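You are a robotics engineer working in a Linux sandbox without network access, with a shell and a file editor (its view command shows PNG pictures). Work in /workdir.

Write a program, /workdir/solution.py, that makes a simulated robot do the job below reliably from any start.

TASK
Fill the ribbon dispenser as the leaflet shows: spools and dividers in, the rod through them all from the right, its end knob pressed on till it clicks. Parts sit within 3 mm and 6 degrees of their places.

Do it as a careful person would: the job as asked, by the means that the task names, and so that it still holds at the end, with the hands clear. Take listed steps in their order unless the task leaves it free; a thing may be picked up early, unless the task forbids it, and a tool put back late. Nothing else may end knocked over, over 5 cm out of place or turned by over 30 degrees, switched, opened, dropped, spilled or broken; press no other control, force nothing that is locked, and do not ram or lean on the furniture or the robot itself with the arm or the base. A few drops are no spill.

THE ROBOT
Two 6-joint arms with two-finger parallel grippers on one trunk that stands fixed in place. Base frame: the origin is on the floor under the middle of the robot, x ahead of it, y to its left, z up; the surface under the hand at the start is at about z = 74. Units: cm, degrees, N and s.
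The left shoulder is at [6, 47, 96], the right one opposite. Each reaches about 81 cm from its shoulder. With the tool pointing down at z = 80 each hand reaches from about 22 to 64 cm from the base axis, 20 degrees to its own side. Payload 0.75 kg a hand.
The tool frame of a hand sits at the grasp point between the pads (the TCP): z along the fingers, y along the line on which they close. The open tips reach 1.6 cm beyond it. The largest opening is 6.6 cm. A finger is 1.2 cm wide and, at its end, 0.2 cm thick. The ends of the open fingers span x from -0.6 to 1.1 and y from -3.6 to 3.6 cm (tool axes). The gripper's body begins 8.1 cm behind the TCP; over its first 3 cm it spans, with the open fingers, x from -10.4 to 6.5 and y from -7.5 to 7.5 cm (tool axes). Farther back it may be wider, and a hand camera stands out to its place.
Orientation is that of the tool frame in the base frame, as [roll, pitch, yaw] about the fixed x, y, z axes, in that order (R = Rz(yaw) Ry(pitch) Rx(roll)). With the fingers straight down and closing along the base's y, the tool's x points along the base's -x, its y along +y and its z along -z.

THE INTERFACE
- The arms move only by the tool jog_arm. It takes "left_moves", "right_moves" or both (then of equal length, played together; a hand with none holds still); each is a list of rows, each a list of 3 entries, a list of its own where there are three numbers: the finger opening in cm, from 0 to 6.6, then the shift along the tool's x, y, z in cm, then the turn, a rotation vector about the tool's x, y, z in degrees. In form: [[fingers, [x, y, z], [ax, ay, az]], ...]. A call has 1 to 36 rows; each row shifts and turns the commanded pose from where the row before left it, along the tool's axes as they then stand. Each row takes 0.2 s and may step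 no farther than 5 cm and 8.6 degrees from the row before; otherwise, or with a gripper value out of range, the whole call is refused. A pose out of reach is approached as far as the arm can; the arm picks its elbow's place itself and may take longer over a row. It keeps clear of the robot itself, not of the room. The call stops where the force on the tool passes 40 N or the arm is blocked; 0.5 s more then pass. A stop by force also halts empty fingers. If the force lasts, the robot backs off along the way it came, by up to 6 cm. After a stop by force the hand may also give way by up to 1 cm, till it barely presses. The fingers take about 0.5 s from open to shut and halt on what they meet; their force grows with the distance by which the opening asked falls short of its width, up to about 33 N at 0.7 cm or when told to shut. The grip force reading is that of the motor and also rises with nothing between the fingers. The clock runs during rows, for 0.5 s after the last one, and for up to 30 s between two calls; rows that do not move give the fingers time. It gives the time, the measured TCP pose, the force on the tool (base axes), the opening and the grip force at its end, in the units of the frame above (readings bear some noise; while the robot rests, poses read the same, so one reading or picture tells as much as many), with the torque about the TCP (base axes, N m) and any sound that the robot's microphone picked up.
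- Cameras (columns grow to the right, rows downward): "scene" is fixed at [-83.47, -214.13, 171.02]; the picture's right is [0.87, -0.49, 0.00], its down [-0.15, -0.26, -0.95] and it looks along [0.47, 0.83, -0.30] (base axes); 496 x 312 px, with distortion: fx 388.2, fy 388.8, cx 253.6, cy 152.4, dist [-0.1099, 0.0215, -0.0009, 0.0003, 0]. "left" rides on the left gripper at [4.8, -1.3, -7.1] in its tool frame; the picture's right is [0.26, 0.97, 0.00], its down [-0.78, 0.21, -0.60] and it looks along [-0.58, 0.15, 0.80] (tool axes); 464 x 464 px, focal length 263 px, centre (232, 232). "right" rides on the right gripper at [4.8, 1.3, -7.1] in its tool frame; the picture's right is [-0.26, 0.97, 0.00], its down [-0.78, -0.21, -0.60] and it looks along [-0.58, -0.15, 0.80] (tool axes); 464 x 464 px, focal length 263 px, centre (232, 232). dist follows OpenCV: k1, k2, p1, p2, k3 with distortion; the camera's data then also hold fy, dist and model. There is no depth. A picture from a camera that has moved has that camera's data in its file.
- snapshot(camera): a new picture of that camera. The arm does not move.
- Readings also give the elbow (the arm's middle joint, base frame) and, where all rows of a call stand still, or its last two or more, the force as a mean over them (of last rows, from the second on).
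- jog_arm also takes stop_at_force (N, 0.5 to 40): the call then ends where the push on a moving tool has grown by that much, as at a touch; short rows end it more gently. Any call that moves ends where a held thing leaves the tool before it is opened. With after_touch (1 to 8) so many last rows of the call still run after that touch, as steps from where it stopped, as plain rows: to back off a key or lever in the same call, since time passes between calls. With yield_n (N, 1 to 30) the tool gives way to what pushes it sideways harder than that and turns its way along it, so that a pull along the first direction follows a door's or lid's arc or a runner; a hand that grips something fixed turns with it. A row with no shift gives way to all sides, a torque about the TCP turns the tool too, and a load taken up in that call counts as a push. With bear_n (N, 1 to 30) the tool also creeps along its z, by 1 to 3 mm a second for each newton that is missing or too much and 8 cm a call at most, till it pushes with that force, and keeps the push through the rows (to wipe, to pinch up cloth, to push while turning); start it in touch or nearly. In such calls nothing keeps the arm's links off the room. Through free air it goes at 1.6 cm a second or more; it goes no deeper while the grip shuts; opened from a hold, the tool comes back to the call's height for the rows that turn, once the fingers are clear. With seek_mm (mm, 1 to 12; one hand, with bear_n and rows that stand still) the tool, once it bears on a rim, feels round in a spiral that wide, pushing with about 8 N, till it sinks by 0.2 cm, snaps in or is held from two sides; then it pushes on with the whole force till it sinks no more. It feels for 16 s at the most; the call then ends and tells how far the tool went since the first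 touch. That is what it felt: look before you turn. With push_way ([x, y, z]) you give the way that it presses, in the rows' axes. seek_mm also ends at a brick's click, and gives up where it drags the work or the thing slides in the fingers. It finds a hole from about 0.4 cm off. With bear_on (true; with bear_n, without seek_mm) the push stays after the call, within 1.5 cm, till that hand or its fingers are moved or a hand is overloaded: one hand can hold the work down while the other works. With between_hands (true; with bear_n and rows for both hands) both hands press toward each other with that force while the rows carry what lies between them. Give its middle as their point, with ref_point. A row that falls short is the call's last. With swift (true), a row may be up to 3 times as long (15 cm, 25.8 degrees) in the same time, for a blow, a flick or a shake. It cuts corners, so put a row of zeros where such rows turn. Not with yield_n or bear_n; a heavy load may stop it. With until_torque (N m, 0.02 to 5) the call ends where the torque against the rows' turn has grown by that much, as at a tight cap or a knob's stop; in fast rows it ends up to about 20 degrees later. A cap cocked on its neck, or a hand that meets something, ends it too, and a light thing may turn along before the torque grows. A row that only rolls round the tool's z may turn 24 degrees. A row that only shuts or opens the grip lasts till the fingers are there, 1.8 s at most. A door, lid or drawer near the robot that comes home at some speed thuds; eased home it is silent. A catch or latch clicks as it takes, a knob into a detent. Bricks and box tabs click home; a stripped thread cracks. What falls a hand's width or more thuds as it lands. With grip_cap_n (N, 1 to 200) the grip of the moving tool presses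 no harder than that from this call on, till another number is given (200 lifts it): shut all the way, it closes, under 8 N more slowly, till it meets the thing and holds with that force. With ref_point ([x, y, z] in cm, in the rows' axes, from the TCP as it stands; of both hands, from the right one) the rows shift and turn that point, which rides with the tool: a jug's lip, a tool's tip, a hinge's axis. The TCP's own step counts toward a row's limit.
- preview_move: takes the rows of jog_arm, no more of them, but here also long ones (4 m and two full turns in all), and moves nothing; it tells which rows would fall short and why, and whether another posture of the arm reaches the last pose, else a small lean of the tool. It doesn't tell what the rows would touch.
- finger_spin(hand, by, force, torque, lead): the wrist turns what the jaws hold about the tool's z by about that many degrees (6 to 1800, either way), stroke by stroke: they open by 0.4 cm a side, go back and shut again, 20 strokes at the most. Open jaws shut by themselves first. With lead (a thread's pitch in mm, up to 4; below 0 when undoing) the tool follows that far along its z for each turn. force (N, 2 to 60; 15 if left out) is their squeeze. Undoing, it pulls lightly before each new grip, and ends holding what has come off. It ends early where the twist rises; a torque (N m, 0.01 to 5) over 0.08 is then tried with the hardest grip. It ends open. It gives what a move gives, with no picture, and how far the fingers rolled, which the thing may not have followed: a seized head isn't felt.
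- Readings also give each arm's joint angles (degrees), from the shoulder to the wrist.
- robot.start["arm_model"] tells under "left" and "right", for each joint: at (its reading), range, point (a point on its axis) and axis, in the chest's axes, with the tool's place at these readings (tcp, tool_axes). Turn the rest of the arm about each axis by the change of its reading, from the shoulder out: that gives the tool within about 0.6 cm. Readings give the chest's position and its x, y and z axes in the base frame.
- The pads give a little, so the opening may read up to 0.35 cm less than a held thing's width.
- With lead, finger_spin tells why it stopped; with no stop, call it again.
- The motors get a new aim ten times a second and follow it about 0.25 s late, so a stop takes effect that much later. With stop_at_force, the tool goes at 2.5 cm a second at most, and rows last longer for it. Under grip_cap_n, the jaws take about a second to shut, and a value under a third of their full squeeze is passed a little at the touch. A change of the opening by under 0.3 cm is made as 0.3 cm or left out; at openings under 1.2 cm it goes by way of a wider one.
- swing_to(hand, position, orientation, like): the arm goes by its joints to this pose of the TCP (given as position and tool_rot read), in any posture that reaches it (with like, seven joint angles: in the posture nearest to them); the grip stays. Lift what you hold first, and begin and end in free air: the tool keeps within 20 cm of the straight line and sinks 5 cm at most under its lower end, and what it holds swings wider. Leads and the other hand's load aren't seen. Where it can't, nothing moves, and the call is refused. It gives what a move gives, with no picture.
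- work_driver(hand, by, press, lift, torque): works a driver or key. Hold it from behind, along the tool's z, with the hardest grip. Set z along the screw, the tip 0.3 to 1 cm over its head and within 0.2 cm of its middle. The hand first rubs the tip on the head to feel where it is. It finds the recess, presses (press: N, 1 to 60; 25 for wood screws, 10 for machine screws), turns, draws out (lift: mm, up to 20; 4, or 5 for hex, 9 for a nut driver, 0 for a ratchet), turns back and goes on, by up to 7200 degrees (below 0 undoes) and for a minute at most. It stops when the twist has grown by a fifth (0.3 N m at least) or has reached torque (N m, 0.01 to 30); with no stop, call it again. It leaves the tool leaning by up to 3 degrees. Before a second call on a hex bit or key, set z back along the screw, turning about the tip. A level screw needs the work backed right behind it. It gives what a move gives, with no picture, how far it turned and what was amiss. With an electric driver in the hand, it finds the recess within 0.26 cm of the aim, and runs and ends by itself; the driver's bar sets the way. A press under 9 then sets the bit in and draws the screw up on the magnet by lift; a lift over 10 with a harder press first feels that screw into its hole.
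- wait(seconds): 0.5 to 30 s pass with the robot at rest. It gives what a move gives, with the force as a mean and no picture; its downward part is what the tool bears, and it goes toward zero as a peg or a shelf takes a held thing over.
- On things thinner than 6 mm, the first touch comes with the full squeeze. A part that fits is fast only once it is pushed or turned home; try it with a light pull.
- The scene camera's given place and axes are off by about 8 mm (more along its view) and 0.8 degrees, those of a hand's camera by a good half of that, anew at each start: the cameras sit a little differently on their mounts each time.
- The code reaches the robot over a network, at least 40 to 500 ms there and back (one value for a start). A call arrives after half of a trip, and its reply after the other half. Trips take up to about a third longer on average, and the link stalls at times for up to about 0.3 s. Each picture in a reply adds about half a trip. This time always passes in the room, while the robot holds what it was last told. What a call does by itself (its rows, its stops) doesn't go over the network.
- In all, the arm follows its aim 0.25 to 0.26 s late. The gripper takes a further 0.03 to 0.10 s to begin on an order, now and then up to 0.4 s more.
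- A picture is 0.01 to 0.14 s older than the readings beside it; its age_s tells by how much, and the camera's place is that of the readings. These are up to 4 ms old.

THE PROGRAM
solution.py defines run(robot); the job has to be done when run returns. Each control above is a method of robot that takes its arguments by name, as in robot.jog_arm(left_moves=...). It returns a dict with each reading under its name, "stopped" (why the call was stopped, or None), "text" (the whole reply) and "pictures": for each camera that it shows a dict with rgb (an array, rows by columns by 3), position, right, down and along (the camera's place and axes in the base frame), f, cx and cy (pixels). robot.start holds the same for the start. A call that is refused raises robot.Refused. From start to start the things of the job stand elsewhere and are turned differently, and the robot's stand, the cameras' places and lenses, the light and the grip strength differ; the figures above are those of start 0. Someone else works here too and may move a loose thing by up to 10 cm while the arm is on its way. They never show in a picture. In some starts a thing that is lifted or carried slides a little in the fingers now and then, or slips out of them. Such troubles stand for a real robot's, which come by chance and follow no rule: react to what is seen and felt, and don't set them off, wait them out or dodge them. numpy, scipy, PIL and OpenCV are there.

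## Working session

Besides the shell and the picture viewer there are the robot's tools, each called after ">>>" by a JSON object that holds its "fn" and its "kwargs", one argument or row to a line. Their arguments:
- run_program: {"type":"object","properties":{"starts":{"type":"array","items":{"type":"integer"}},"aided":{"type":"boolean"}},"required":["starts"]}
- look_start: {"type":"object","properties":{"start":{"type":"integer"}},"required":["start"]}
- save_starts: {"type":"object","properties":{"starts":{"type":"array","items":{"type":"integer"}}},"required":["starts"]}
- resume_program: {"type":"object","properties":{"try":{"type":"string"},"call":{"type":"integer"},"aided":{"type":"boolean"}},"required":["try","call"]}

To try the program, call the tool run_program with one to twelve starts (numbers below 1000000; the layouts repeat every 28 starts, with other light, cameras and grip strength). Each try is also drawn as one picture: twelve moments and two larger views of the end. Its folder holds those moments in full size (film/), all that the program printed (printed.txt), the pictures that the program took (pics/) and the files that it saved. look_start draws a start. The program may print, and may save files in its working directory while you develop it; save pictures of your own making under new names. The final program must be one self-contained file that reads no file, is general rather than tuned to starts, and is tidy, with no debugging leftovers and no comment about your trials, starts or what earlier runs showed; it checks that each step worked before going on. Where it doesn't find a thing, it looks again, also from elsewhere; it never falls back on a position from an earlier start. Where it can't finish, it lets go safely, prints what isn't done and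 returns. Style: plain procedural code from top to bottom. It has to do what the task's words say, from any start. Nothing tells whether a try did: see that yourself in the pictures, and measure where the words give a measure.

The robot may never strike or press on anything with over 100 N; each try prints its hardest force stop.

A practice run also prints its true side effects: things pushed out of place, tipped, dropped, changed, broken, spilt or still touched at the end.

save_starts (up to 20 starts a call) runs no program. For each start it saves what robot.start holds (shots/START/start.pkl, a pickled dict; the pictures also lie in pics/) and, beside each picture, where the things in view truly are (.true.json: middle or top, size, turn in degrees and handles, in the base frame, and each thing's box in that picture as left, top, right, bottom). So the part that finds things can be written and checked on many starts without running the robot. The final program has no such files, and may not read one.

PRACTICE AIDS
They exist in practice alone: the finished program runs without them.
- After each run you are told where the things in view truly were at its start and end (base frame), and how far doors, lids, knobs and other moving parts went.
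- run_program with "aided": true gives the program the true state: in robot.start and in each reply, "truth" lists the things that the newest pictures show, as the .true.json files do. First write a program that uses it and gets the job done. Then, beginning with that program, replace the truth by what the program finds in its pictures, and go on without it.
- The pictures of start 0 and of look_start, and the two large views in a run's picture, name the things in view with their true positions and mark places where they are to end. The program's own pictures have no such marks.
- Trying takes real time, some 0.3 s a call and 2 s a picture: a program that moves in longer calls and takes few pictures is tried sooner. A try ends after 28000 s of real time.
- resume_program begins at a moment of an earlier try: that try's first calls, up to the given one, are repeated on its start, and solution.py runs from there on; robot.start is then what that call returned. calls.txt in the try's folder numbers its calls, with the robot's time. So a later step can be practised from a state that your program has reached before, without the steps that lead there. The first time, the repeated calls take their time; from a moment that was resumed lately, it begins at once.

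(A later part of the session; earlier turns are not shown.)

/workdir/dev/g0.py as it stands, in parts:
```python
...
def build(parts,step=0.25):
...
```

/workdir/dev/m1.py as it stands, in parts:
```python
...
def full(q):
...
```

View /workdir/v/a.png

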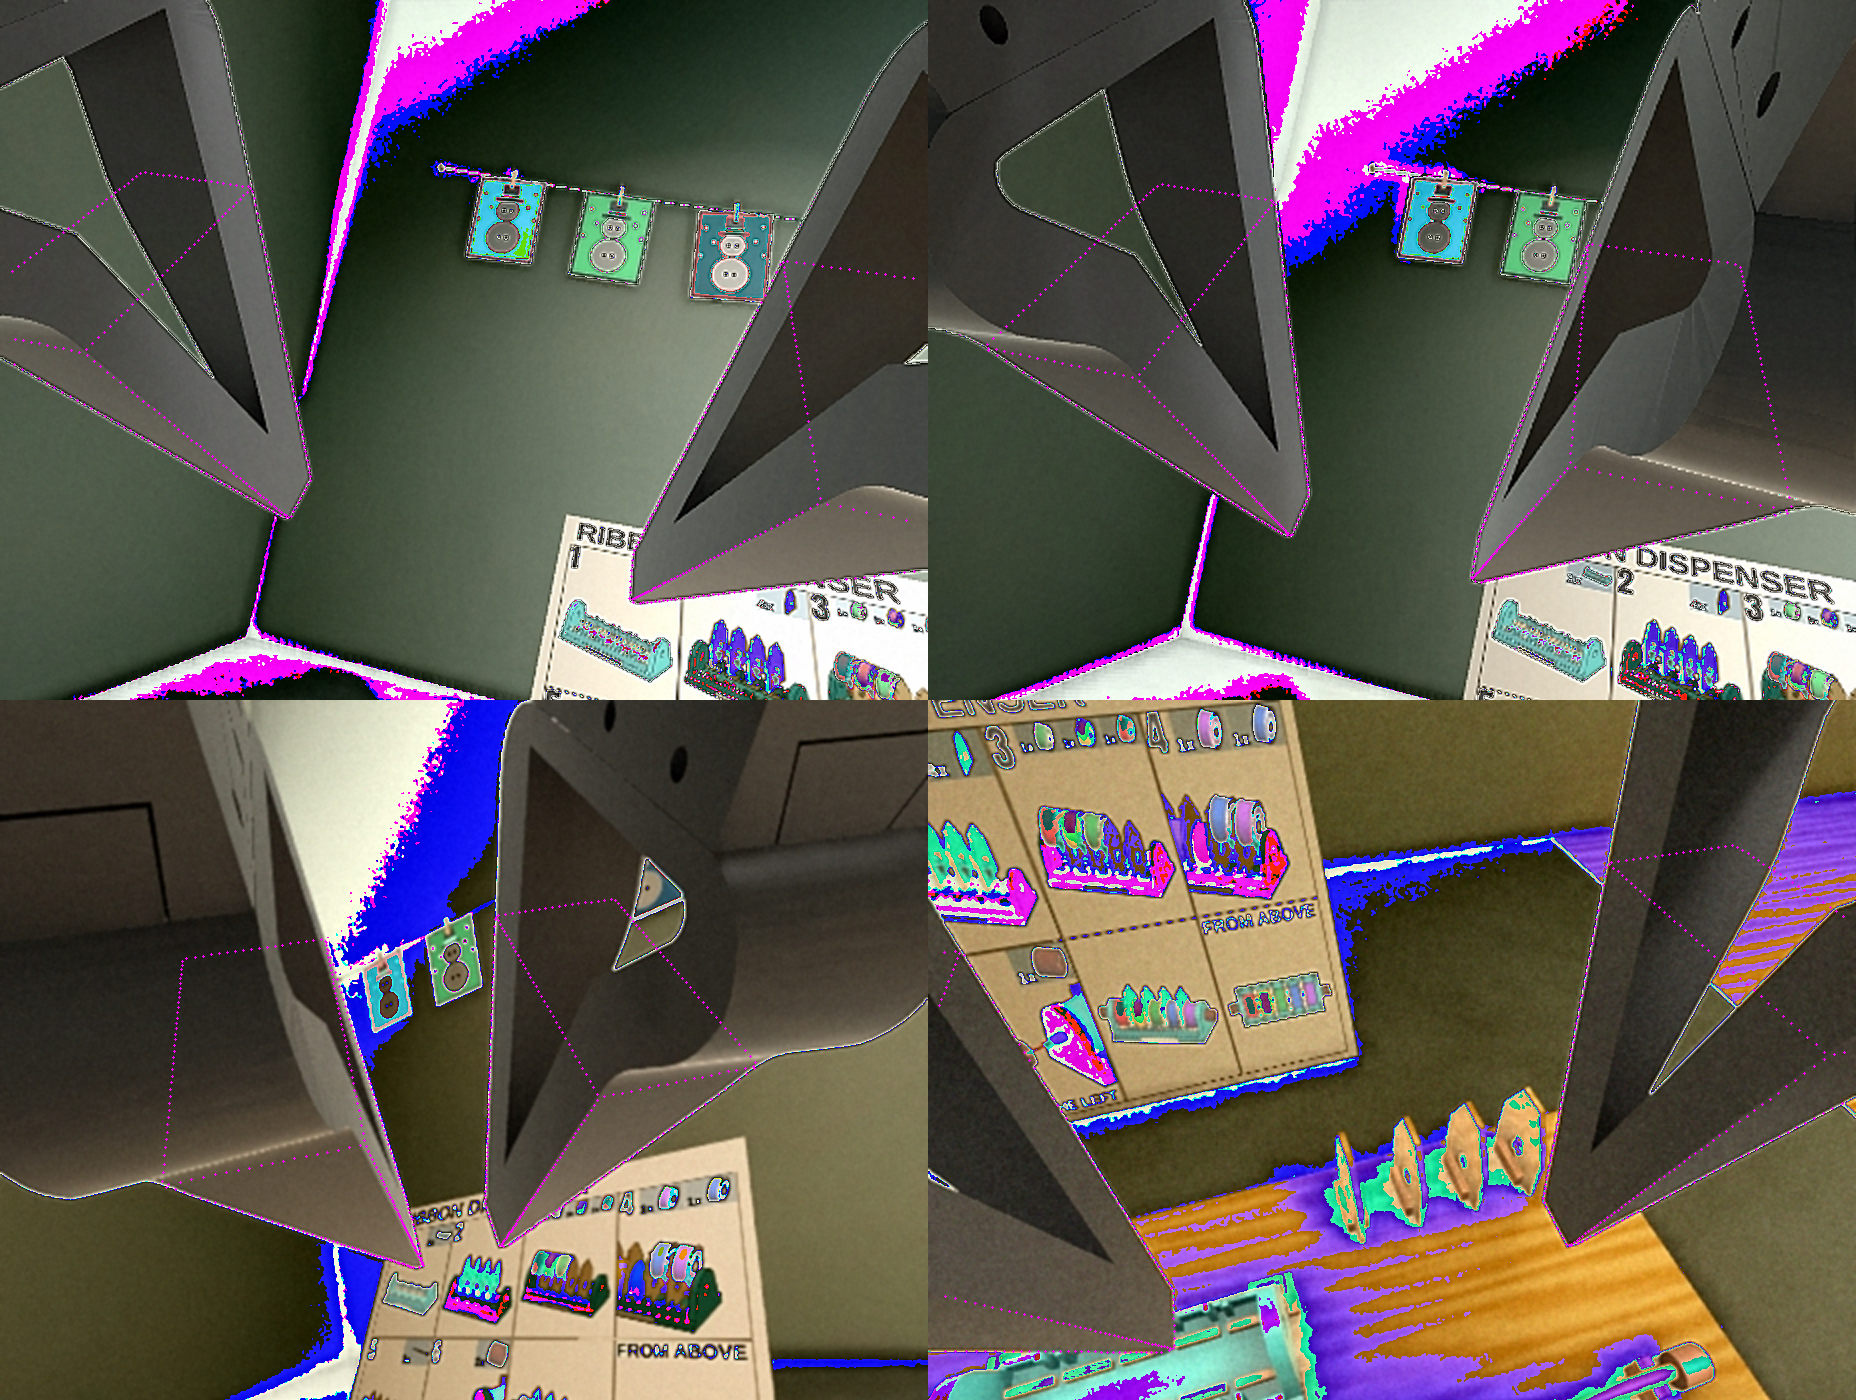

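```bash
cd /workdir
mkdir -p src && cat > src/a_head.py <<'EOF'
"""Fill the ribbon dispenser: four dividers, five spools, the rod and its end knob.

All places are in the board's frame: origin under the middle of the holder, on top of the
board, x ahead, y to the left, z up, in cm. The hand cameras are located against a model of
the kit in every picture, and that corrects what the arms read.
"""
from types import SimpleNamespace as Record

import cv2
import numpy as np
from scipy.spatial import ConvexHull
from scipy.spatial.transform import Rotation

DEG = np.pi / 180
X, Y, Z = np.eye(3)


class Trouble(Exception):
    """A step that cannot be finished."""


# ---------------------------------------------------------------- poses

def turn(axis, degrees):
    return Rotation.from_rotvec(np.asarray(axis, float) * degrees * DEG).as_matrix()


def pose(place=(0, 0, 0), axes=np.eye(3)):
    result = np.eye(4)
    result[:3, :3], result[:3, 3] = axes, place
    return result


def inverse(frame):
    return pose(-frame[:3, :3].T @ frame[:3, 3], frame[:3, :3].T)


def apply(frame, points):
    return np.asarray(points, float) @ frame[:3, :3].T + frame[:3, 3]


def shifted(frame, by):
    return pose(by) @ frame


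def step_pose(step):
    """The pose made by a shift and a rotation vector (radians)."""
    return pose(step[:3], Rotation.from_rotvec(step[3:]).as_matrix())


def step_between(first, second):
    """Shift and rotation vector from one pose to another, in the axes of the first."""
    change = inverse(first) @ second
    return np.r_[change[:3, 3], Rotation.from_matrix(change[:3, :3]).as_rotvec()]


def spread(shift, degrees):
    """Covariance of a pose from the standard deviations of its shift and turn."""
    return np.diag(np.r_[np.broadcast_to(shift, 3), np.broadcast_to(degrees, 3) * DEG] ** 2)


def length(vector):
    return np.linalg.norm(vector, axis=-1)


def unit(vector):
    return vector / (length(vector)[..., None] + 1e-12)


def angle_between(first, second):
    return np.arccos(np.clip(unit(first) @ unit(second), -1, 1)) / DEG


EOF
cat > src/b_model.py <<'EOF'
# ---------------------------------------------------------------- models of the things

TABLE_Z = -0.9
AXIS_Z = 3.9                    # height of the rod's axis in the holder
FLOOR_Z = 1.2                   # the holder's floor
HALF_LENGTH = 8.7               # of the holder
SLOTS = (4.8, 1.6, -1.6, -4.8)
BAYS = {"red": 6.4, "yellow": 3.2, "green": 0.0, "blue": -3.2, "purple": -6.4}
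RACK = [(8.8, y) for y in (-15.0, -19.5, -24.0, -28.5)]
CRADLES = [(7.5, 16), (7.5, 24), (7.5, 32), (-3, 24), (-3, 32)]
DIVIDER_HEIGHT = 7.8
SPOOL_RADIUS, SPOOL_HALF = 2.5, 1.1
ROD_TIP = 19.8                  # from the middle of the rod's head
TIP = np.array([0.33, 0, 1.6])  # the middle of the fingertips in the tool's frame
MOST_FACES = 34

# log brightness, log red/green and log blue/green of an upward face, in white light
COLOURS = {
    "teal": (-0.45, -0.85, -0.02), "brown": (-0.15, 0.36, -0.36), "board": (0.12, 0.17, -0.36),
    "divider": (0.0, 0.2, -0.42), "rod": (-0.3, 0.4, -0.45), "knob": (-0.85, 0.45, -0.25),
    "table": (-0.2, -0.02, 0.0), "white": (0.25, 0.0, 0.0), "finger": (-1.3, 0.0, 0.0),
    "hole": (-0.5, 0.0, 0.0), "red": (-0.55, 1.25, 0.1), "yellow": (0.0, 0.22, -1.3),
    "green": (-0.6, -0.8, -0.55), "blue": (-0.5, -0.6, 0.6), "purple": (-0.5, 0.5, 0.8),
}
MATERIALS = list(COLOURS)
LOOKS = np.array(list(COLOURS.values()))


def box(x0, x1, y0, y1, z0, z1):
    return np.array([[x, y, z] for x in (x0, x1) for y in (y0, y1) for z in (z0, z1)], float)


def plate(outline, *ys):
    """Corners of an outline in x and z, repeated at each y."""
    return np.array([[x, y, z] for y in ys for x, z in outline], float)


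def disc(radius, *ys, z=0.0, sides=32):
    angles = (np.arange(sides) + 0.5) * 2 * np.pi / sides
    return plate(np.c_[radius * np.cos(angles), z + radius * np.sin(angles)], *ys)


def make_shape(solids, spacing=0.25):
    """Face planes and points along the edges of a list of (corners, material) convex solids."""
    planes, edges = [], []
    for number, (corners, _) in enumerate(solids):
        faces = []
        for face in ConvexHull(corners).equations:
            if not any(np.abs(face - known).max() < 1e-4 for known in faces):
                faces.append(face)
        faces = np.array(faces)
        planes.append(faces[np.arange(MOST_FACES) % len(faces)])
        on = (np.abs(corners @ faces[:, :3].T + faces[:, 3]) < 1e-5).astype(int)
        for i, j in zip(*np.nonzero(np.triu(on @ on.T >= 2, 1))):
            run = corners[j] - corners[i]
            if length(run) < 0.06:
                continue
            sides = faces[np.flatnonzero(on[i] & on[j])[:2], :3].ravel()
            count = max(1, int(length(run) / spacing / (3 if length(run) > 22 else 1)))
            edges += [np.r_[corners[i] + run * (k + 0.5) / count, unit(run), sides, number]
                      for k in range(count)]
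    edges = np.array(edges)
    middles = np.array([(corners.min(0) + corners.max(0)) / 2 for corners, _ in solids])
    return Record(
        planes=np.array(planes), middles=middles,
        radii=np.array([length(solid[0] - middle).max() for solid, middle in zip(solids, middles)]),
        materials=np.array([MATERIALS.index(material) for _, material in solids]),
        corners=np.vstack([corners for corners, _ in solids]),
        points=edges[:, :3], runs=edges[:, 3:6], sides=edges[:, 6:12].reshape(-1, 2, 3),
        owners=edges[:, 12].astype(int))


def holder_shape():
    angles = np.arange(15, 166, 15) * DEG
    end = [(3.4, FLOOR_Z), *zip(2.6 * np.cos(angles), AXIS_Z + 2.6 * np.sin(angles)), (-3.4, FLOOR_Z)]
    rib = ((0.25, FLOOR_Z), (0.25, 2.88), (0.4, 3.18), (0.75, 3.18), (0.75, FLOOR_Z))
    solids = [(box(-4, 4, -HALF_LENGTH, HALF_LENGTH, 0, FLOOR_Z), "teal")]
    for s in (1, -1):
        solids += [(plate(end, s * 7.7, s * HALF_LENGTH), "teal"),
                   (disc(0.7, s * 7.69, s * 8.71, z=AXIS_Z, sides=16), "hole"),
                   (box(s * 3.2, s * 3.6, -7.7, 7.7, FLOOR_Z, 2.36), "teal")]
        solids += [(box(s * 1.51, s * 2.0, max(y - 1.34, -7.7), min(y + 1.34, 7.7), FLOOR_Z, 1.89), "brown")
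                   for y in BAYS.values()]
        solids += [(np.array([[s * x, slot + t * y, z] for x in (2.63, 3.18) for y, z in rib]), "teal")
                   for slot in SLOTS for t in (1, -1)]
    return make_shape(solids)


def board_shape():
    blocks = [box(-10.25, -7.95, y - 0.5, y + 0.5, 0, 1.55) for y in (-15.05, -28.8)]
    for s in (1, -1):
        for t in (1, -1):
            blocks += [box(s * 1.9, s * 4.89, t * 8.82, t * 9.59, 0, 0.77),
                       box(s * 4.12, s * 4.89, t * 6.6, t * 8.82, 0, 0.77)]
        blocks += [box(x - 2, x + 2, y + s * 0.27, y + s * 0.85, 0, 1.35) for x, y in RACK]
        blocks += [box(x + s * 1.5, x + s * 2, y - 1.5, y + 1.5, 0, 0.68) for x, y in CRADLES]
        blocks += [box(-9.1 + s * 0.5, -9.1 + s * 1.15, y - 0.5, y + 0.5, 1.55, 2.17) for y in (-15.05, -28.8)]
        blocks += [box(-7 + s * 0.73, -7 + s * 1.22, 14, 17, 0, 0.4)]
    return make_shape([(box(-13, 13, -36, 36, TABLE_Z, 0), "board")] + [(block, "brown") for block in blocks])


def divider_shape():
    """Its origin is the middle of its foot; y runs through it."""
    outline = [(-3.1, 0), (3.1, 0), (3.1, 4.5), (1.2, DIVIDER_HEIGHT), (-1.2, DIVIDER_HEIGHT), (-3.1, 4.5)]
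    hole = disc(0.8, -0.21, 0.21, z=AXIS_Z - FLOOR_Z, sides=16)
    return make_shape([(plate(outline, -0.2, 0.2), "divider"), (hole, "hole")], 0.15)


def spool_shape(colour):
    """Its origin is its middle; y is its axis, as for the rod and the knob."""
    return make_shape([
        (disc(SPOOL_RADIUS, 0.95, SPOOL_HALF), "white"), (disc(SPOOL_RADIUS, -0.95, -SPOOL_HALF), "white"),
        (disc(2.4, -0.95, 0.95), colour), (disc(1.95, -1.105, 1.105), colour),
        (disc(1.25, -1.11, 1.11), "white"), (disc(0.75, -1.115, 1.115, sides=16), "hole")], 0.15)


def rod_shape():
    shaft = np.r_[disc(0.45, 1, ROD_TIP - 0.55, sides=16), disc(0.19, ROD_TIP, sides=16)]
    return make_shape([(shaft, "rod"), (disc(1.2, -1, 1), "knob")], 0.15)


def knob_shape():
    """Its hole opens toward -y."""
    return make_shape([(disc(1.2, -1, 1), "knob"), (disc(0.6, -1.01, 0, sides=16), "hole")], 0.1)


def finger_corners(side, opening):
    """The wedge of one finger and the thicker root behind it, in the tool's frame."""
    wedge = np.r_[box(-0.17, 0.83, 0, 0.15, 1.6, 1.6)[::2], box(-1.97, 1.85, 0.49, 2.4, -3.5, -3.5)[::2]]
    root = np.r_[wedge[4:], box(-2.6, 2.9, 0.55, 2.6, -4.2, -4.2)[::2], box(-2.8, 2.9, 0.6, 2.8, -6.6, -6.6)[::2]]
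    return [(part + [0, opening / 2, 0]) * [1, side, 1] for part in (wedge, root)]


def finger_shape(opening):
    shape = make_shape([(finger_corners(side, opening)[0], "finger") for side in (1, -1)], 0.1)
    ends = shape.points[:, 2] > -2.2
    for name in ("points", "runs", "sides", "owners"):
        setattr(shape, name, getattr(shape, name)[ends])
    return shape


def make_thing(name, shape, where):
    return Record(name=name, shape=shape, pose=where)


EOF
cat > src/c_fit.py <<'EOF'
# ---------------------------------------------------------------- fitting models to pictures

def make_view(picture):
    """A picture without lens distortion, with its colour features; the camera's pose comes later."""
    rgb = np.asarray(picture["rgb"]).astype(np.float32)
    focal = np.array([picture["f"], picture.get("fy", picture["f"])], float)
    centre = np.array([picture["cx"], picture["cy"]], float) - 0.5
    if picture.get("dist") is not None:
        lens = np.array([[focal[0], 0, centre[0]], [0, focal[1], centre[1]], [0, 0, 1]])
        rgb = cv2.undistort(rgb, lens, np.array(picture["dist"], float))
    logs = np.log(cv2.GaussianBlur(rgb, (0, 0), 0.6) + 10)
    features = np.dstack([np.log(np.exp(logs).mean(2)), logs[..., 0] - logs[..., 1], logs[..., 2] - logs[..., 1]])
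    return Record(rgb=rgb, features=features, focal=focal, centre=centre, pose=np.eye(4),
                  size=np.array(rgb.shape[1::-1]), free=np.ones(rgb.shape[:2], np.uint8))


def project(view, points):
    local = apply(inverse(view.pose), points)
    return local[..., :2] / np.maximum(local[..., 2:], 0.1) * view.focal + view.centre, local[..., 2]


def rays_through(view, pixels):
    flat = (np.asarray(pixels, float) - view.centre) / view.focal
    return unit(np.c_[flat, np.ones(len(flat))]) @ view.pose[:3, :3].T


def on_level(view, pixels, z):
    """Where the rays through these pixels meet a level plane."""
    rays = rays_through(view, pixels)
    return view.pose[:3, 3] + rays * ((z - view.pose[2, 3]) / np.minimum(rays[:, 2], -1e-3))[:, None]


def sample(image, pixels):
    """The image at these pixels, between pixels too; zero outside it."""
    grid = pixels.reshape(-1, pixels.shape[-2], 2).astype(np.float32)
    values = cv2.remap(image, grid[..., 0], grid[..., 1], cv2.INTER_LINEAR)
    return values.reshape(pixels.shape[:-1] + image.shape[2:])


def hide(view, corners, margin):
    """Leave the outline of a convex solid out of all fits in this picture."""
    pixels, depth = project(view, corners)
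    if (depth > 0.3).sum() >= 3:
        outline = cv2.convexHull(pixels[depth > 0.3].clip(-5000, 5000).round().astype(np.int32))
        cv2.fillConvexPoly(view.free, outline, 0)
        cv2.polylines(view.free, [outline], True, 0, 2 * margin + 1)


def cast(things, origin, rays):
    """Distance, number, material and normal of the first solid on each ray; -1 where there is none."""
    distance = np.full(len(rays), np.inf)
    solid, material = np.full((2, len(rays)), -1)
    normal = np.zeros((len(rays), 3))
    first = 0
    for thing in things:
        shape, axes = thing.shape, thing.pose[:3, :3]
        start, ways = apply(inverse(thing.pose), origin), rays @ axes
        ahead = ways @ (shape.middles - start).T
        ray, part = np.nonzero(length(shape.middles - start) ** 2 - ahead ** 2 < shape.radii ** 2)
        slope = np.einsum("nfk,nk->nf", shape.planes[part, :, :3], ways[ray])
        reach = -(shape.planes @ np.r_[start, 1])[part] / np.where(np.abs(slope) < 1e-9, 1e-9, slope)
        enter = np.where(slope < 0, reach, -np.inf)
        face, enter = enter.argmax(1), enter.max(1)
        hit = (enter > 0) & (enter < np.where(slope >= 0, reach, np.inf).min(1)) & (enter < distance[ray])
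        order = np.flatnonzero(hit)[np.argsort(-enter[hit])]
        ray, part = ray[order], part[order]
        distance[ray], solid[ray], material[ray] = enter[order], first + part, shape.materials[part]
        normal[ray] = shape.planes[part, face[order], :3] @ axes.T
        first += len(shape.radii)
    return distance, solid, material, normal


def visible_edges(view, movers, others):
    """The edge points of the movers that the view should show, and the colour step across each."""
    eye = view.pose[:3, 3]
    firsts = np.cumsum([0] + [len(thing.shape.radii) for thing in movers])
    points = np.vstack([apply(thing.pose, thing.shape.points) for thing in movers])
    runs = np.vstack([thing.shape.runs @ thing.pose[:3, :3].T for thing in movers])
    sides = np.vstack([thing.shape.sides @ thing.pose[:3, :3].T for thing in movers])
    owners = np.concatenate([thing.shape.owners + first for thing, first in zip(movers, firsts)])
    facing = np.einsum("nsk,nk->ns", sides, eye - points) > 0
    smooth = (sides[:, 0] * sides[:, 1]).sum(1) > 0.85
    pixels, depth = project(view, points)
    keep = np.where(smooth, facing.sum(1) == 1, facing.any(1)) & (depth > 1)
    keep &= ((pixels > 3) & (pixels < view.size - 4)).all(1)
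    keep &= sample(view.free, pixels.clip(0, view.size)) > 0
    keep = np.flatnonzero(keep)
    keep = keep[np.sort(np.unique(pixels[keep] // 2 @ [1, 1000], return_index=True)[1])]
    points, pixels, owners = points[keep], pixels[keep], owners[keep]
    along = unit(project(view, points + 0.01 * runs[keep])[0] - pixels)
    across = along[:, ::-1] * [-1, 1]
    rays = rays_through(view, np.vstack([pixels, pixels - 1.2 * across, pixels + 1.2 * across]))
    distance, solid, material, normal = (
        found.reshape(3, len(points), *found.shape[1:]) for found in cast(movers + others, eye, rays))
    keep = (distance[0] > length(points - eye) - 0.05) & (solid[1:] == owners).any(0)
    alike = material[1] == material[2]
    crease = alike & ((normal[1] * normal[2]).sum(1) > 0.85)
    keep &= ~(crease & (np.abs(distance[1] - distance[2]) < 1))
    looks = LOOKS[np.where(material < 0, MATERIALS.index("table"), material)]
    looks[..., 0] -= 0.45 * (1 - normal[..., 2].clip(0, 1)) * (material >= 0)
    step = looks[2] - looks[1]
    vague = (material[1:] == MATERIALS.index("hole")).any(0)
    vague |= (np.abs(step[:, 0]) < 0.35) & (length(step[:, 1:]) < 0.12)
    step[:, 0] = np.where(np.abs(step[:, 0]) < 0.35, 0, 0.35 * step[:, 0])
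    return Record(points=points[keep], pixels=pixels[keep], across=across[keep], vague=vague[keep],
                  step=unit(step[keep]), outline=(material[1:] < 0).any(0)[keep],
                  weight=np.where(vague | alike, 0.35, 1.0)[keep])


def edge_score(edges, change):
    """How well changes of the features across the edges agree with the expected ones, 0 to 1."""
    change = change * np.float32([0.35, 1, 1])
    agreed = (change * edges.step[:, None]).sum(-1)
    agreed = agreed * np.clip(1.6 * agreed / (length(change) + 1e-6), 0, 1)
    agreed = np.where(edges.vague[:, None], np.abs(change[..., 0]), agreed)
    return agreed / (agreed + 0.05)


def match_edges(view, edges, reach):
    """The offset of the best picture edge within reach of each model edge, and its weight."""
    offsets = np.arange(-reach - 1.5, reach + 1.6, 0.5)
    grid = edges.pixels[:, None] + offsets[:, None] * edges.across[:, None]
    features, rgb = sample(view.features, grid), sample(view.rgb, grid)
    slope = length(rgb[:, 2:] - rgb[:, :-2])
    before, middle, after = slope[:, 1:-3], slope[:, 2:-2], slope[:, 3:-1]
    offsets, grid = offsets[3:-3], grid[:, 3:-3]
    score = edge_score(edges, features[:, 6:] - features[:, :-6]) * middle / (middle + 6)
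    score *= (middle >= after) & (middle > before) & (sample(view.free, grid) > 0)
    score *= ((grid > 2) & (grid < view.size - 3)).all(-1)
    best = np.arange(len(score)), (score * np.exp(-0.5 * (offsets / reach) ** 2)).argmax(1)
    bend = np.minimum(before[best] - 2 * middle[best] + after[best], -1e-6)
    return offsets[best[1]] + 0.25 * (before[best] - after[best]) / bend, score[best] * (score[best] > 0.1)


def pixel_motion(view, points, pivot):
    """How the pixels of points move with a small step of the pivot that carries them."""
    local = apply(inverse(view.pose), points)
    lens = np.zeros((len(points), 2, 3))
    lens[:, 0, 0] = lens[:, 1, 1] = 1
    lens[:, :, 2] = -local[:, :2] / local[:, 2:]
    shift = lens * view.focal[:, None] / local[:, 2, None, None] @ view.pose[:3, :3].T @ pivot[:3, :3]
    return np.concatenate([shift, np.cross(apply(inverse(pivot), points)[:, None], shift)], axis=2)


def carried(things, motion):
    return [make_thing(thing.name, thing.shape, motion @ thing.pose) for thing in things]


def coarse_steps(sights, pivot, covariance):
    """A few promising steps of the pivot within its uncertainty, by a narrowing random search."""
    random = np.random.default_rng(0)
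    root = np.linalg.cholesky(covariance + 1e-12 * np.eye(6))
    tracks = []
    for view, movers, others in sights:
        edges = visible_edges(view, movers, others)
        chance = edges.weight * random.random(len(edges.weight)) ** 0.5
        some = np.argsort(-chance)[:260]
        if len(some) >= 8:
            edges = Record(**{name: values[some] for name, values in vars(edges).items()})
            tracks.append((view, edges, pixel_motion(view, edges.points, pivot) @ root))
    if not tracks:
        return [np.zeros(6)]
    flow = np.vstack([track[2].reshape(-1, 6) for track in tracks])
    strength, ways = np.linalg.eigh(2 * flow.T @ flow / len(flow))
    strength = np.sqrt(strength.clip(1e-6))
    if strength.max() < 1.2:
        return [np.zeros(6)]
    kept, width = np.zeros((1, 6)), 1.2 * strength.max()
    while True:
        blur = np.clip(width / 5, 1, 4)
        tries = kept[np.arange(500) % len(kept)]
        tries = np.r_[kept, tries + random.normal(size=(500, 6)) * np.minimum(width / strength, 1.1) @ ways.T]
        total = -0.3 * (tries ** 2).sum(1)
        for view, edges, motion in tracks:
            soft = cv2.GaussianBlur(view.features, (0, 0), blur * 0.7)
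            grid = edges.pixels[:, None] + np.einsum("npk,tk->ntp", motion, tries)
            gap = blur * edges.across[:, None]
            score = edge_score(edges, sample(soft, grid + gap) - sample(soft, grid - gap))
            inside = (sample(view.free, grid + gap) > 0) & (sample(view.free, grid - gap) > 0)
            total += edges.weight @ np.where(inside, score, 0.15)
        width *= 0.5
        kept = []
        for good in tries[np.argsort(-total)[:60]]:
            if len(kept) < 6 and all(length((good - other) @ ways * strength) > max(width, 2) for other in kept):
                kept.append(good)
        kept = np.array(kept)
        if width < 1:
            return list(kept[:3] @ root.T)


def refine(sights, pivot, covariance, step, reaches):
    """Move the pivot's things onto the picture edges near them."""
    prior = np.linalg.inv(covariance + 1e-12 * np.eye(6))
    fit = Record(step=step, information=np.zeros((6, 6)), support=0.0, share=0.0)
    for reach in reaches:
        moved = pivot @ step_pose(fit.step)
        rows = []
        for view, movers, others in sights:
            edges = visible_edges(view, carried(movers, moved @ inverse(pivot)), others)
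            if len(edges.points) >= 4:
                slopes = np.einsum("np,npk->nk", edges.across, pixel_motion(view, edges.points, moved))
                rows.append((slopes, *match_edges(view, edges, reach), edges.weight))
        if not rows:
            break
        slopes, offsets, scores, weights = (np.concatenate(column) for column in zip(*rows))
        change = np.zeros(6)
        for scale in (reach, reach / 2, reach / 3, reach / 4, reach / 4):
            misses = offsets - slopes @ change
            trust = 0.5 * scores * weights / (1 + (misses / scale) ** 2) ** 2
            fit.information = slopes.T @ (slopes * trust[:, None])
            change = np.linalg.solve(fit.information + prior, slopes.T @ (trust * offsets) - prior @ fit.step)
        fit.step = step_between(pivot, moved @ step_pose(change))
        fit.support = weights @ (np.minimum(2 * scores, 1) * np.exp(-0.5 * (misses / 0.7) ** 2))
        fit.share = fit.support / weights.sum()
    fit.merit = fit.support * fit.share - 0.5 * fit.step @ prior @ fit.step
    return fit


def align(sights, pivot, covariance):
    """The step of the pivot that best lays its things on the pictures.

    Each sight is (view, things that move with the pivot, things that only hide them).
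    """
    fits = [refine(sights, pivot, covariance, step, (4, 3)) for step in coarse_steps(sights, pivot, covariance)]
    return refine(sights, pivot, covariance, max(fits, key=lambda fit: fit.merit).step, (3, 2, 2))


EOF
cat > dev/util.py <<'EOF'
import sys,glob,pickle,json,time
import numpy as np,cv2
G={}
def load(parts='abc'):
    for f in sorted(glob.glob('/workdir/src/*.py')):
        if f.split('/')[-1][0] in parts: exec(compile(open(f).read(),f,'exec'),G)
    return G
def overlay(view,things,s=2,others=(),gain=1.25,g=None):
    g=g or G
    im=np.clip(cv2.resize(view.rgb[...,::-1],None,fx=s,fy=s,interpolation=cv2.INTER_CUBIC)*gain,0,255).astype(np.uint8)
    m=cv2.resize(view.free,None,fx=s,fy=s,interpolation=cv2.INTER_NEAREST)
    im[cv2.morphologyEx(m,cv2.MORPH_GRADIENT,np.ones((2,2)))>0]=(255,255,0)
    if things:
        e=g['visible_edges'](view,list(things),list(others))
        if len(e.points)>=4:
            off,sc=g['match_edges'](view,e,2)
            for u,o,c in zip((e.pixels+.5)*s-.5,off,sc):
                u=u.round().astype(int); im[u[1]:u[1]+2,u[0]:u[0]+2]=(0,255,0) if c>.2 and abs(o)<1 else (255,0,255)
    return im[::-1,::-1].copy()
def mont(ims,cols,out='/workdir/v/a.png'):
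    H=max(i.shape[0] for i in ims);W=max(i.shape[1] for i in ims)
    ims=[cv2.copyMakeBorder(i,0,H-i.shape[0],0,W-i.shape[1],0) for i in ims]
    while len(ims)%cols: ims.append(np.zeros_like(ims[0]))
    cv2.imwrite(out,np.vstack([np.hstack(ims[i:i+cols]) for i in range(0,len(ims),cols)]))
def truth(s):
    T={}
    for c in ('scene','left','right'):
        for t in json.load(open(f'/workdir/shots/{s}/pics/000_{c}.true.json'))['things']:
            if t['name']!='spool divider': T[t['name']]=t
    return T
EOF
cat > dev/t1.py <<'EOF'
from util import *
globals().update(load())
holder=make_thing('holder',holder_shape(),pose());board=make_thing('board',board_shape(),pose())
dv=divider_shape();divs=[make_thing('d',dv,pose((x,y,0))) for x,y in RACK]
rod=make_thing('rod',rod_shape(),pose((-9.1,-31,2.0)));knob=make_thing('knob',knob_shape(),pose((-7,15.5,1.36)))
kit=[holder,board,*divs,rod,knob]
fing=make_thing('f',finger_shape(6.6),pose())
out=[];ims=[]
for s in range(28):
    d=pickle.load(open(f'/workdir/shots/{s}/start.pkl','rb'));O=np.array(truth(s)['ribbon holder']['centre'])*[1,1,0]+[0,0,74.9]
    for h in ('left','right'):
        t0=time.time();p=d['pictures'][h];v=make_view(p)
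        tool=pose(d[h+'_position'],Rotation.from_euler('xyz',d[h+'_tool_rot'],degrees=True).as_matrix())
        cam=pose(p['position'],Rotation.from_matrix(np.c_[p['right'],p['down'],p['along']]).as_matrix())
        v.pose=inverse(tool)@cam
        f=align([(v,[fing],[])],v.pose,spread(.4,.4));mount=v.pose@inverse(step_pose(f.step))
        v.pose=mount
        for side in (1,-1):
            for c in finger_corners(side,6.6): hide(v,c,3)
        tool=shifted(tool,-O);v.pose=tool@mount;t1=time.time()
        g=align([(v,kit,[])],tool,spread(.5,2.5));true=tool@inverse(step_pose(g.step));v.pose=true@mount
        e=step_between(tool,true)
        print(s,h[0],'fing %.2f'%f.share,'kit %.2f %d'%(g.share,g.support),e[:3].round(2),(e[3:]/DEG).round(1),'%.2f %.2f'%(t1-t0,time.time()-t1))
        out.append((s,h,v,g.share))
pickle.dump(out,open('t1.pkl','wb'))
mont([overlay(o[2],kit,1.3) for o in sorted(out,key=lambda o:o[3])[:6]],3)
EOF
cd dev && python3 t1.py
```

```text
0 l fing 0.92 kit 0.73 450 [ 0.19  0.06 -0.15] [-0.1  2.4 -0.7] 0.21 0.39
0 r fing 0.87 kit 0.82 1087 [-0.    0.29 -0.06] [ 0.3 -2.  -0.1] 0.21 0.65
1 l fing 0.89 kit 0.85 886 [-0.01  0.27 -0.1 ] [-0.   1.6  1.8] 0.19 0.53
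1 r fing 0.84 kit 0.82 1014 [-0.25 -0.23  0.13] [ 1.9  0.  -2.5] 0.20 0.59
2 l fing 0.88 kit 0.79 742 [ 0.02 -0.04 -0.07] [-0.1 -0.8 -2.1] 0.20 0.51
2 r fing 0.91 kit 0.00 0 [0. 0. 0.] [0. 0. 0.] 0.19 0.01
3 l fing 0.91 kit 0.71 341 [ 0.06  0.15 -0.02] [-1.5 -1.1 -1.1] 0.20 0.32
3 r fing 0.86 kit 0.76 1005 [-0.05 -0.08  0.01] [-0.6  0.9 -0.5] 0.18 0.61
4 l fing 0.89 kit 0.78 674 [-0.09  0.07  0.  ] [-2.3 -1.2  1.3] 0.19 0.47
4 r fing 0.81 kit 0.71 859 [ 0.26  0.67 -0.05] [ 0.2 -2.3 -5.4] 0.20 0.55
5 l fing 0.88 kit 0.80 793 [0.01 0.1  0.02] [-1.   0.7  0.6] 0.18 0.47
5 r fing 0.89 kit 0.81 1136 [0.22 0.74 0.03] [-0.6 -2.3 -0.9] 0.19 0.65
6 l fing 0.89 kit 0.74 467 [ 0.12  0.11 -0.06] [ 0.5  0.2 -2.9] 0.21 0.36
6 r fing 0.83 kit 0.79 1032 [0.36 0.94 0.03] [-1.5 -2.2 -1.1] 0.21 0.65
7 l fing 0.85 kit 0.84 903 [-0.25  0.24 -0.06] [-2.   0.2  1. ] 0.18 0.50
7 r fing 0.84 kit 0.74 1005 [-0.26  0.17  0.06] [ 3.  -3.5 -0. ] 0.18 0.66
8 l fing 0.85 kit 0.76 772 [ 0.25  0.1  -0.05] [ 1.4  2.1 -0.3] 0.18 0.55
8 r fing 0.86 kit 0.83 1080 [0.08 0.06 0.13] [-0.6  0.6  3.2] 0.20 0.62
9 l fing 0.93 kit 0.60 189 [ 0.03 -0.4  -0.63] [ 6.6  0.4 -3.6] 0.20 0.25
9 r fing 0.85 kit 0.85 1111 [-0.22  0.05  0.04] [ 1.4 -1.7  2.7] 0.19 0.59
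10 l fing 0.88 kit 0.65 555 [ 0.23 -0.25 -0.13] [2.7 1.  1.1] 0.19 0.47
10 r fing 0.85 kit 0.84 1031 [ 0.03  0.07 -0.13] [-0.3 -0.   0.6] 0.20 0.57
11 l fing 0.83 kit 0.76 513 [-0.12 -0.02  0.01] [-1.1  0.2  2.6] 0.20 0.32
11 r fing 0.81 kit 0.73 744 [-0.15 -0.4  -0.06] [2.  0.4 1.9] 0.20 0.44
12 l fing 0.89 kit 0.84 981 [-0.23 -0.36  0.02] [-2.1 -3.2  1.7] 0.21 0.56
12 r fing 0.87 kit 0.80 925 [ 0.24  0.48 -0.31] [-2.4  0.4  1.4] 0.19 0.46
13 l fing 0.88 kit 0.68 729 [ 0.28 -0.29 -0.13] [ 2.2  0.  -2.5] 0.20 0.50
13 r fing 0.83 kit 0.79 1020 [-0.44 -0.66 -0.07] [ 3.  -0.4 -1.7] 0.19 0.60
14 l fing 0.86 kit 0.81 791 [-0.12  0.51  0.03] [-1.6  2.7 -0.8] 0.19 0.50
14 r fing 0.83 kit 0.72 842 [-0.08 -0.19 -0.04] [ 0.8  1.  -1.2] 0.17 0.44
15 l fing 0.88 kit 0.70 822 [-0.07  0.19 -0.02] [-1.6 -0.1  3. ] 0.20 0.55
15 r fing 0.87 kit 0.72 953 [-0.23 -0.37 -0.16] [1.1 0.4 3.3] 0.20 0.61
16 l fing 0.88 kit 0.71 697 [ 0.11  0.02 -0.13] [ 0.2  0.2 -4.1] 0.20 0.52
16 r fing 0.86 kit 0.76 977 [ 0.13 -0.06 -0.02] [-2.   2.8  5.8] 0.19 0.49
17 l fing 0.90 kit 0.67 225 [ 0.21 -0.04 -0.  ] [ 2.4 -0.5 -2.4] 0.17 0.25
17 r fing 0.88 kit 0.81 961 [ 0.33 -0.4  -0.35] [-2.7  4.1  3.6] 0.17 0.53
18 l fing 0.88 kit 0.75 597 [-0.16  0.45  0.02] [-1.9  2.1  0.4] 0.19 0.43
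18 r fing 0.82 kit 0.68 763 [ 0.01  0.35 -0.15] [ 0.2 -2.2 -2.5] 0.21 0.50
19 l fing 0.91 kit 0.71 466 [ 0.22  0.16 -0.19] [-0.9  0.1  2.8] 0.20 0.40
19 r fing 0.90 kit 0.78 1132 [ 0.06 -0.31 -0.26] [-2.3  4.7  6.2] 0.18 0.60
20 l fing 0.91 kit 0.66 615 [-0.06  0.27 -0.08] [-1.   1.7 -0.8] 0.18 0.48
20 r fing 0.89 kit 0.75 1066 [ 0.07 -0.24 -0.26] [-1.2  2.2  2.1] 0.18 0.63
21 l fing 0.90 kit 0.71 475 [ 0.06 -0.19 -0.13] [ 1.7 -1.   0.5] 0.18 0.39
21 r fing 0.90 kit 0.84 770 [ 0.23  0.08 -0.15] [-0.6 -0.4  0.4] 0.18 0.38
22 l fing 0.91 kit 0.78 896 [ 0.38  0.07 -0.22] [ 3.   4.1 -0.5] 0.18 0.57
22 r fing 0.84 kit 0.75 940 [ 0.14 -0.   -0.29] [-1.   1.1  1.6] 0.19 0.57
23 l fing 0.85 kit 0.73 795 [ 0.3  -0.14 -0.15] [ 2.7  1.8 -1.7] 0.20 0.60
23 r fing 0.86 kit 0.84 963 [-0.44  0.01  0.08] [ 3.5 -4.2 -2. ] 0.18 0.45
24 l fing 0.90 kit 0.80 775 [-0.23  0.06  0.12] [-2.7 -1.3 -0.5] 0.17 0.45
24 r fing 0.88 kit 0.76 1007 [-0.1  -0.31 -0.05] [-0.1  1.8 -2.3] 0.20 0.61
25 l fing 0.88 kit 0.66 312 [ 0.2   0.2  -0.17] [-3.3  1.7  7. ] 0.19 0.33
25 r fing 0.88 kit 0.78 997 [ 0.14  0.05 -0.16] [-1.3  1.4  0.4] 0.19 0.60
26 l fing 0.88 kit 0.72 688 [ 0.23 -0.32 -0.06] [ 0.7 -0.2 -3.7] 0.20 0.50
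26 r fing 0.87 kit 0.68 865 [-0.17  0.01  0.12] [ 1.5 -1.7  0.8] 0.21 0.68
27 l fing 0.88 kit 0.80 882 [ 0.31 -0.28 -0.18] [3.3 1.1 0.5] 0.19 0.47
27 r fing 0.82 kit 0.69 773 [ 0.08 -0.83  0.02] [ 0.4  4.8 -0.8] 0.17 0.48/workdir/src/c_fit.py:98: RuntimeWarning: invalid value encountered in subtract
  keep &= ~(crease & (np.abs(distance[1] - distance[2]) < 1))
```

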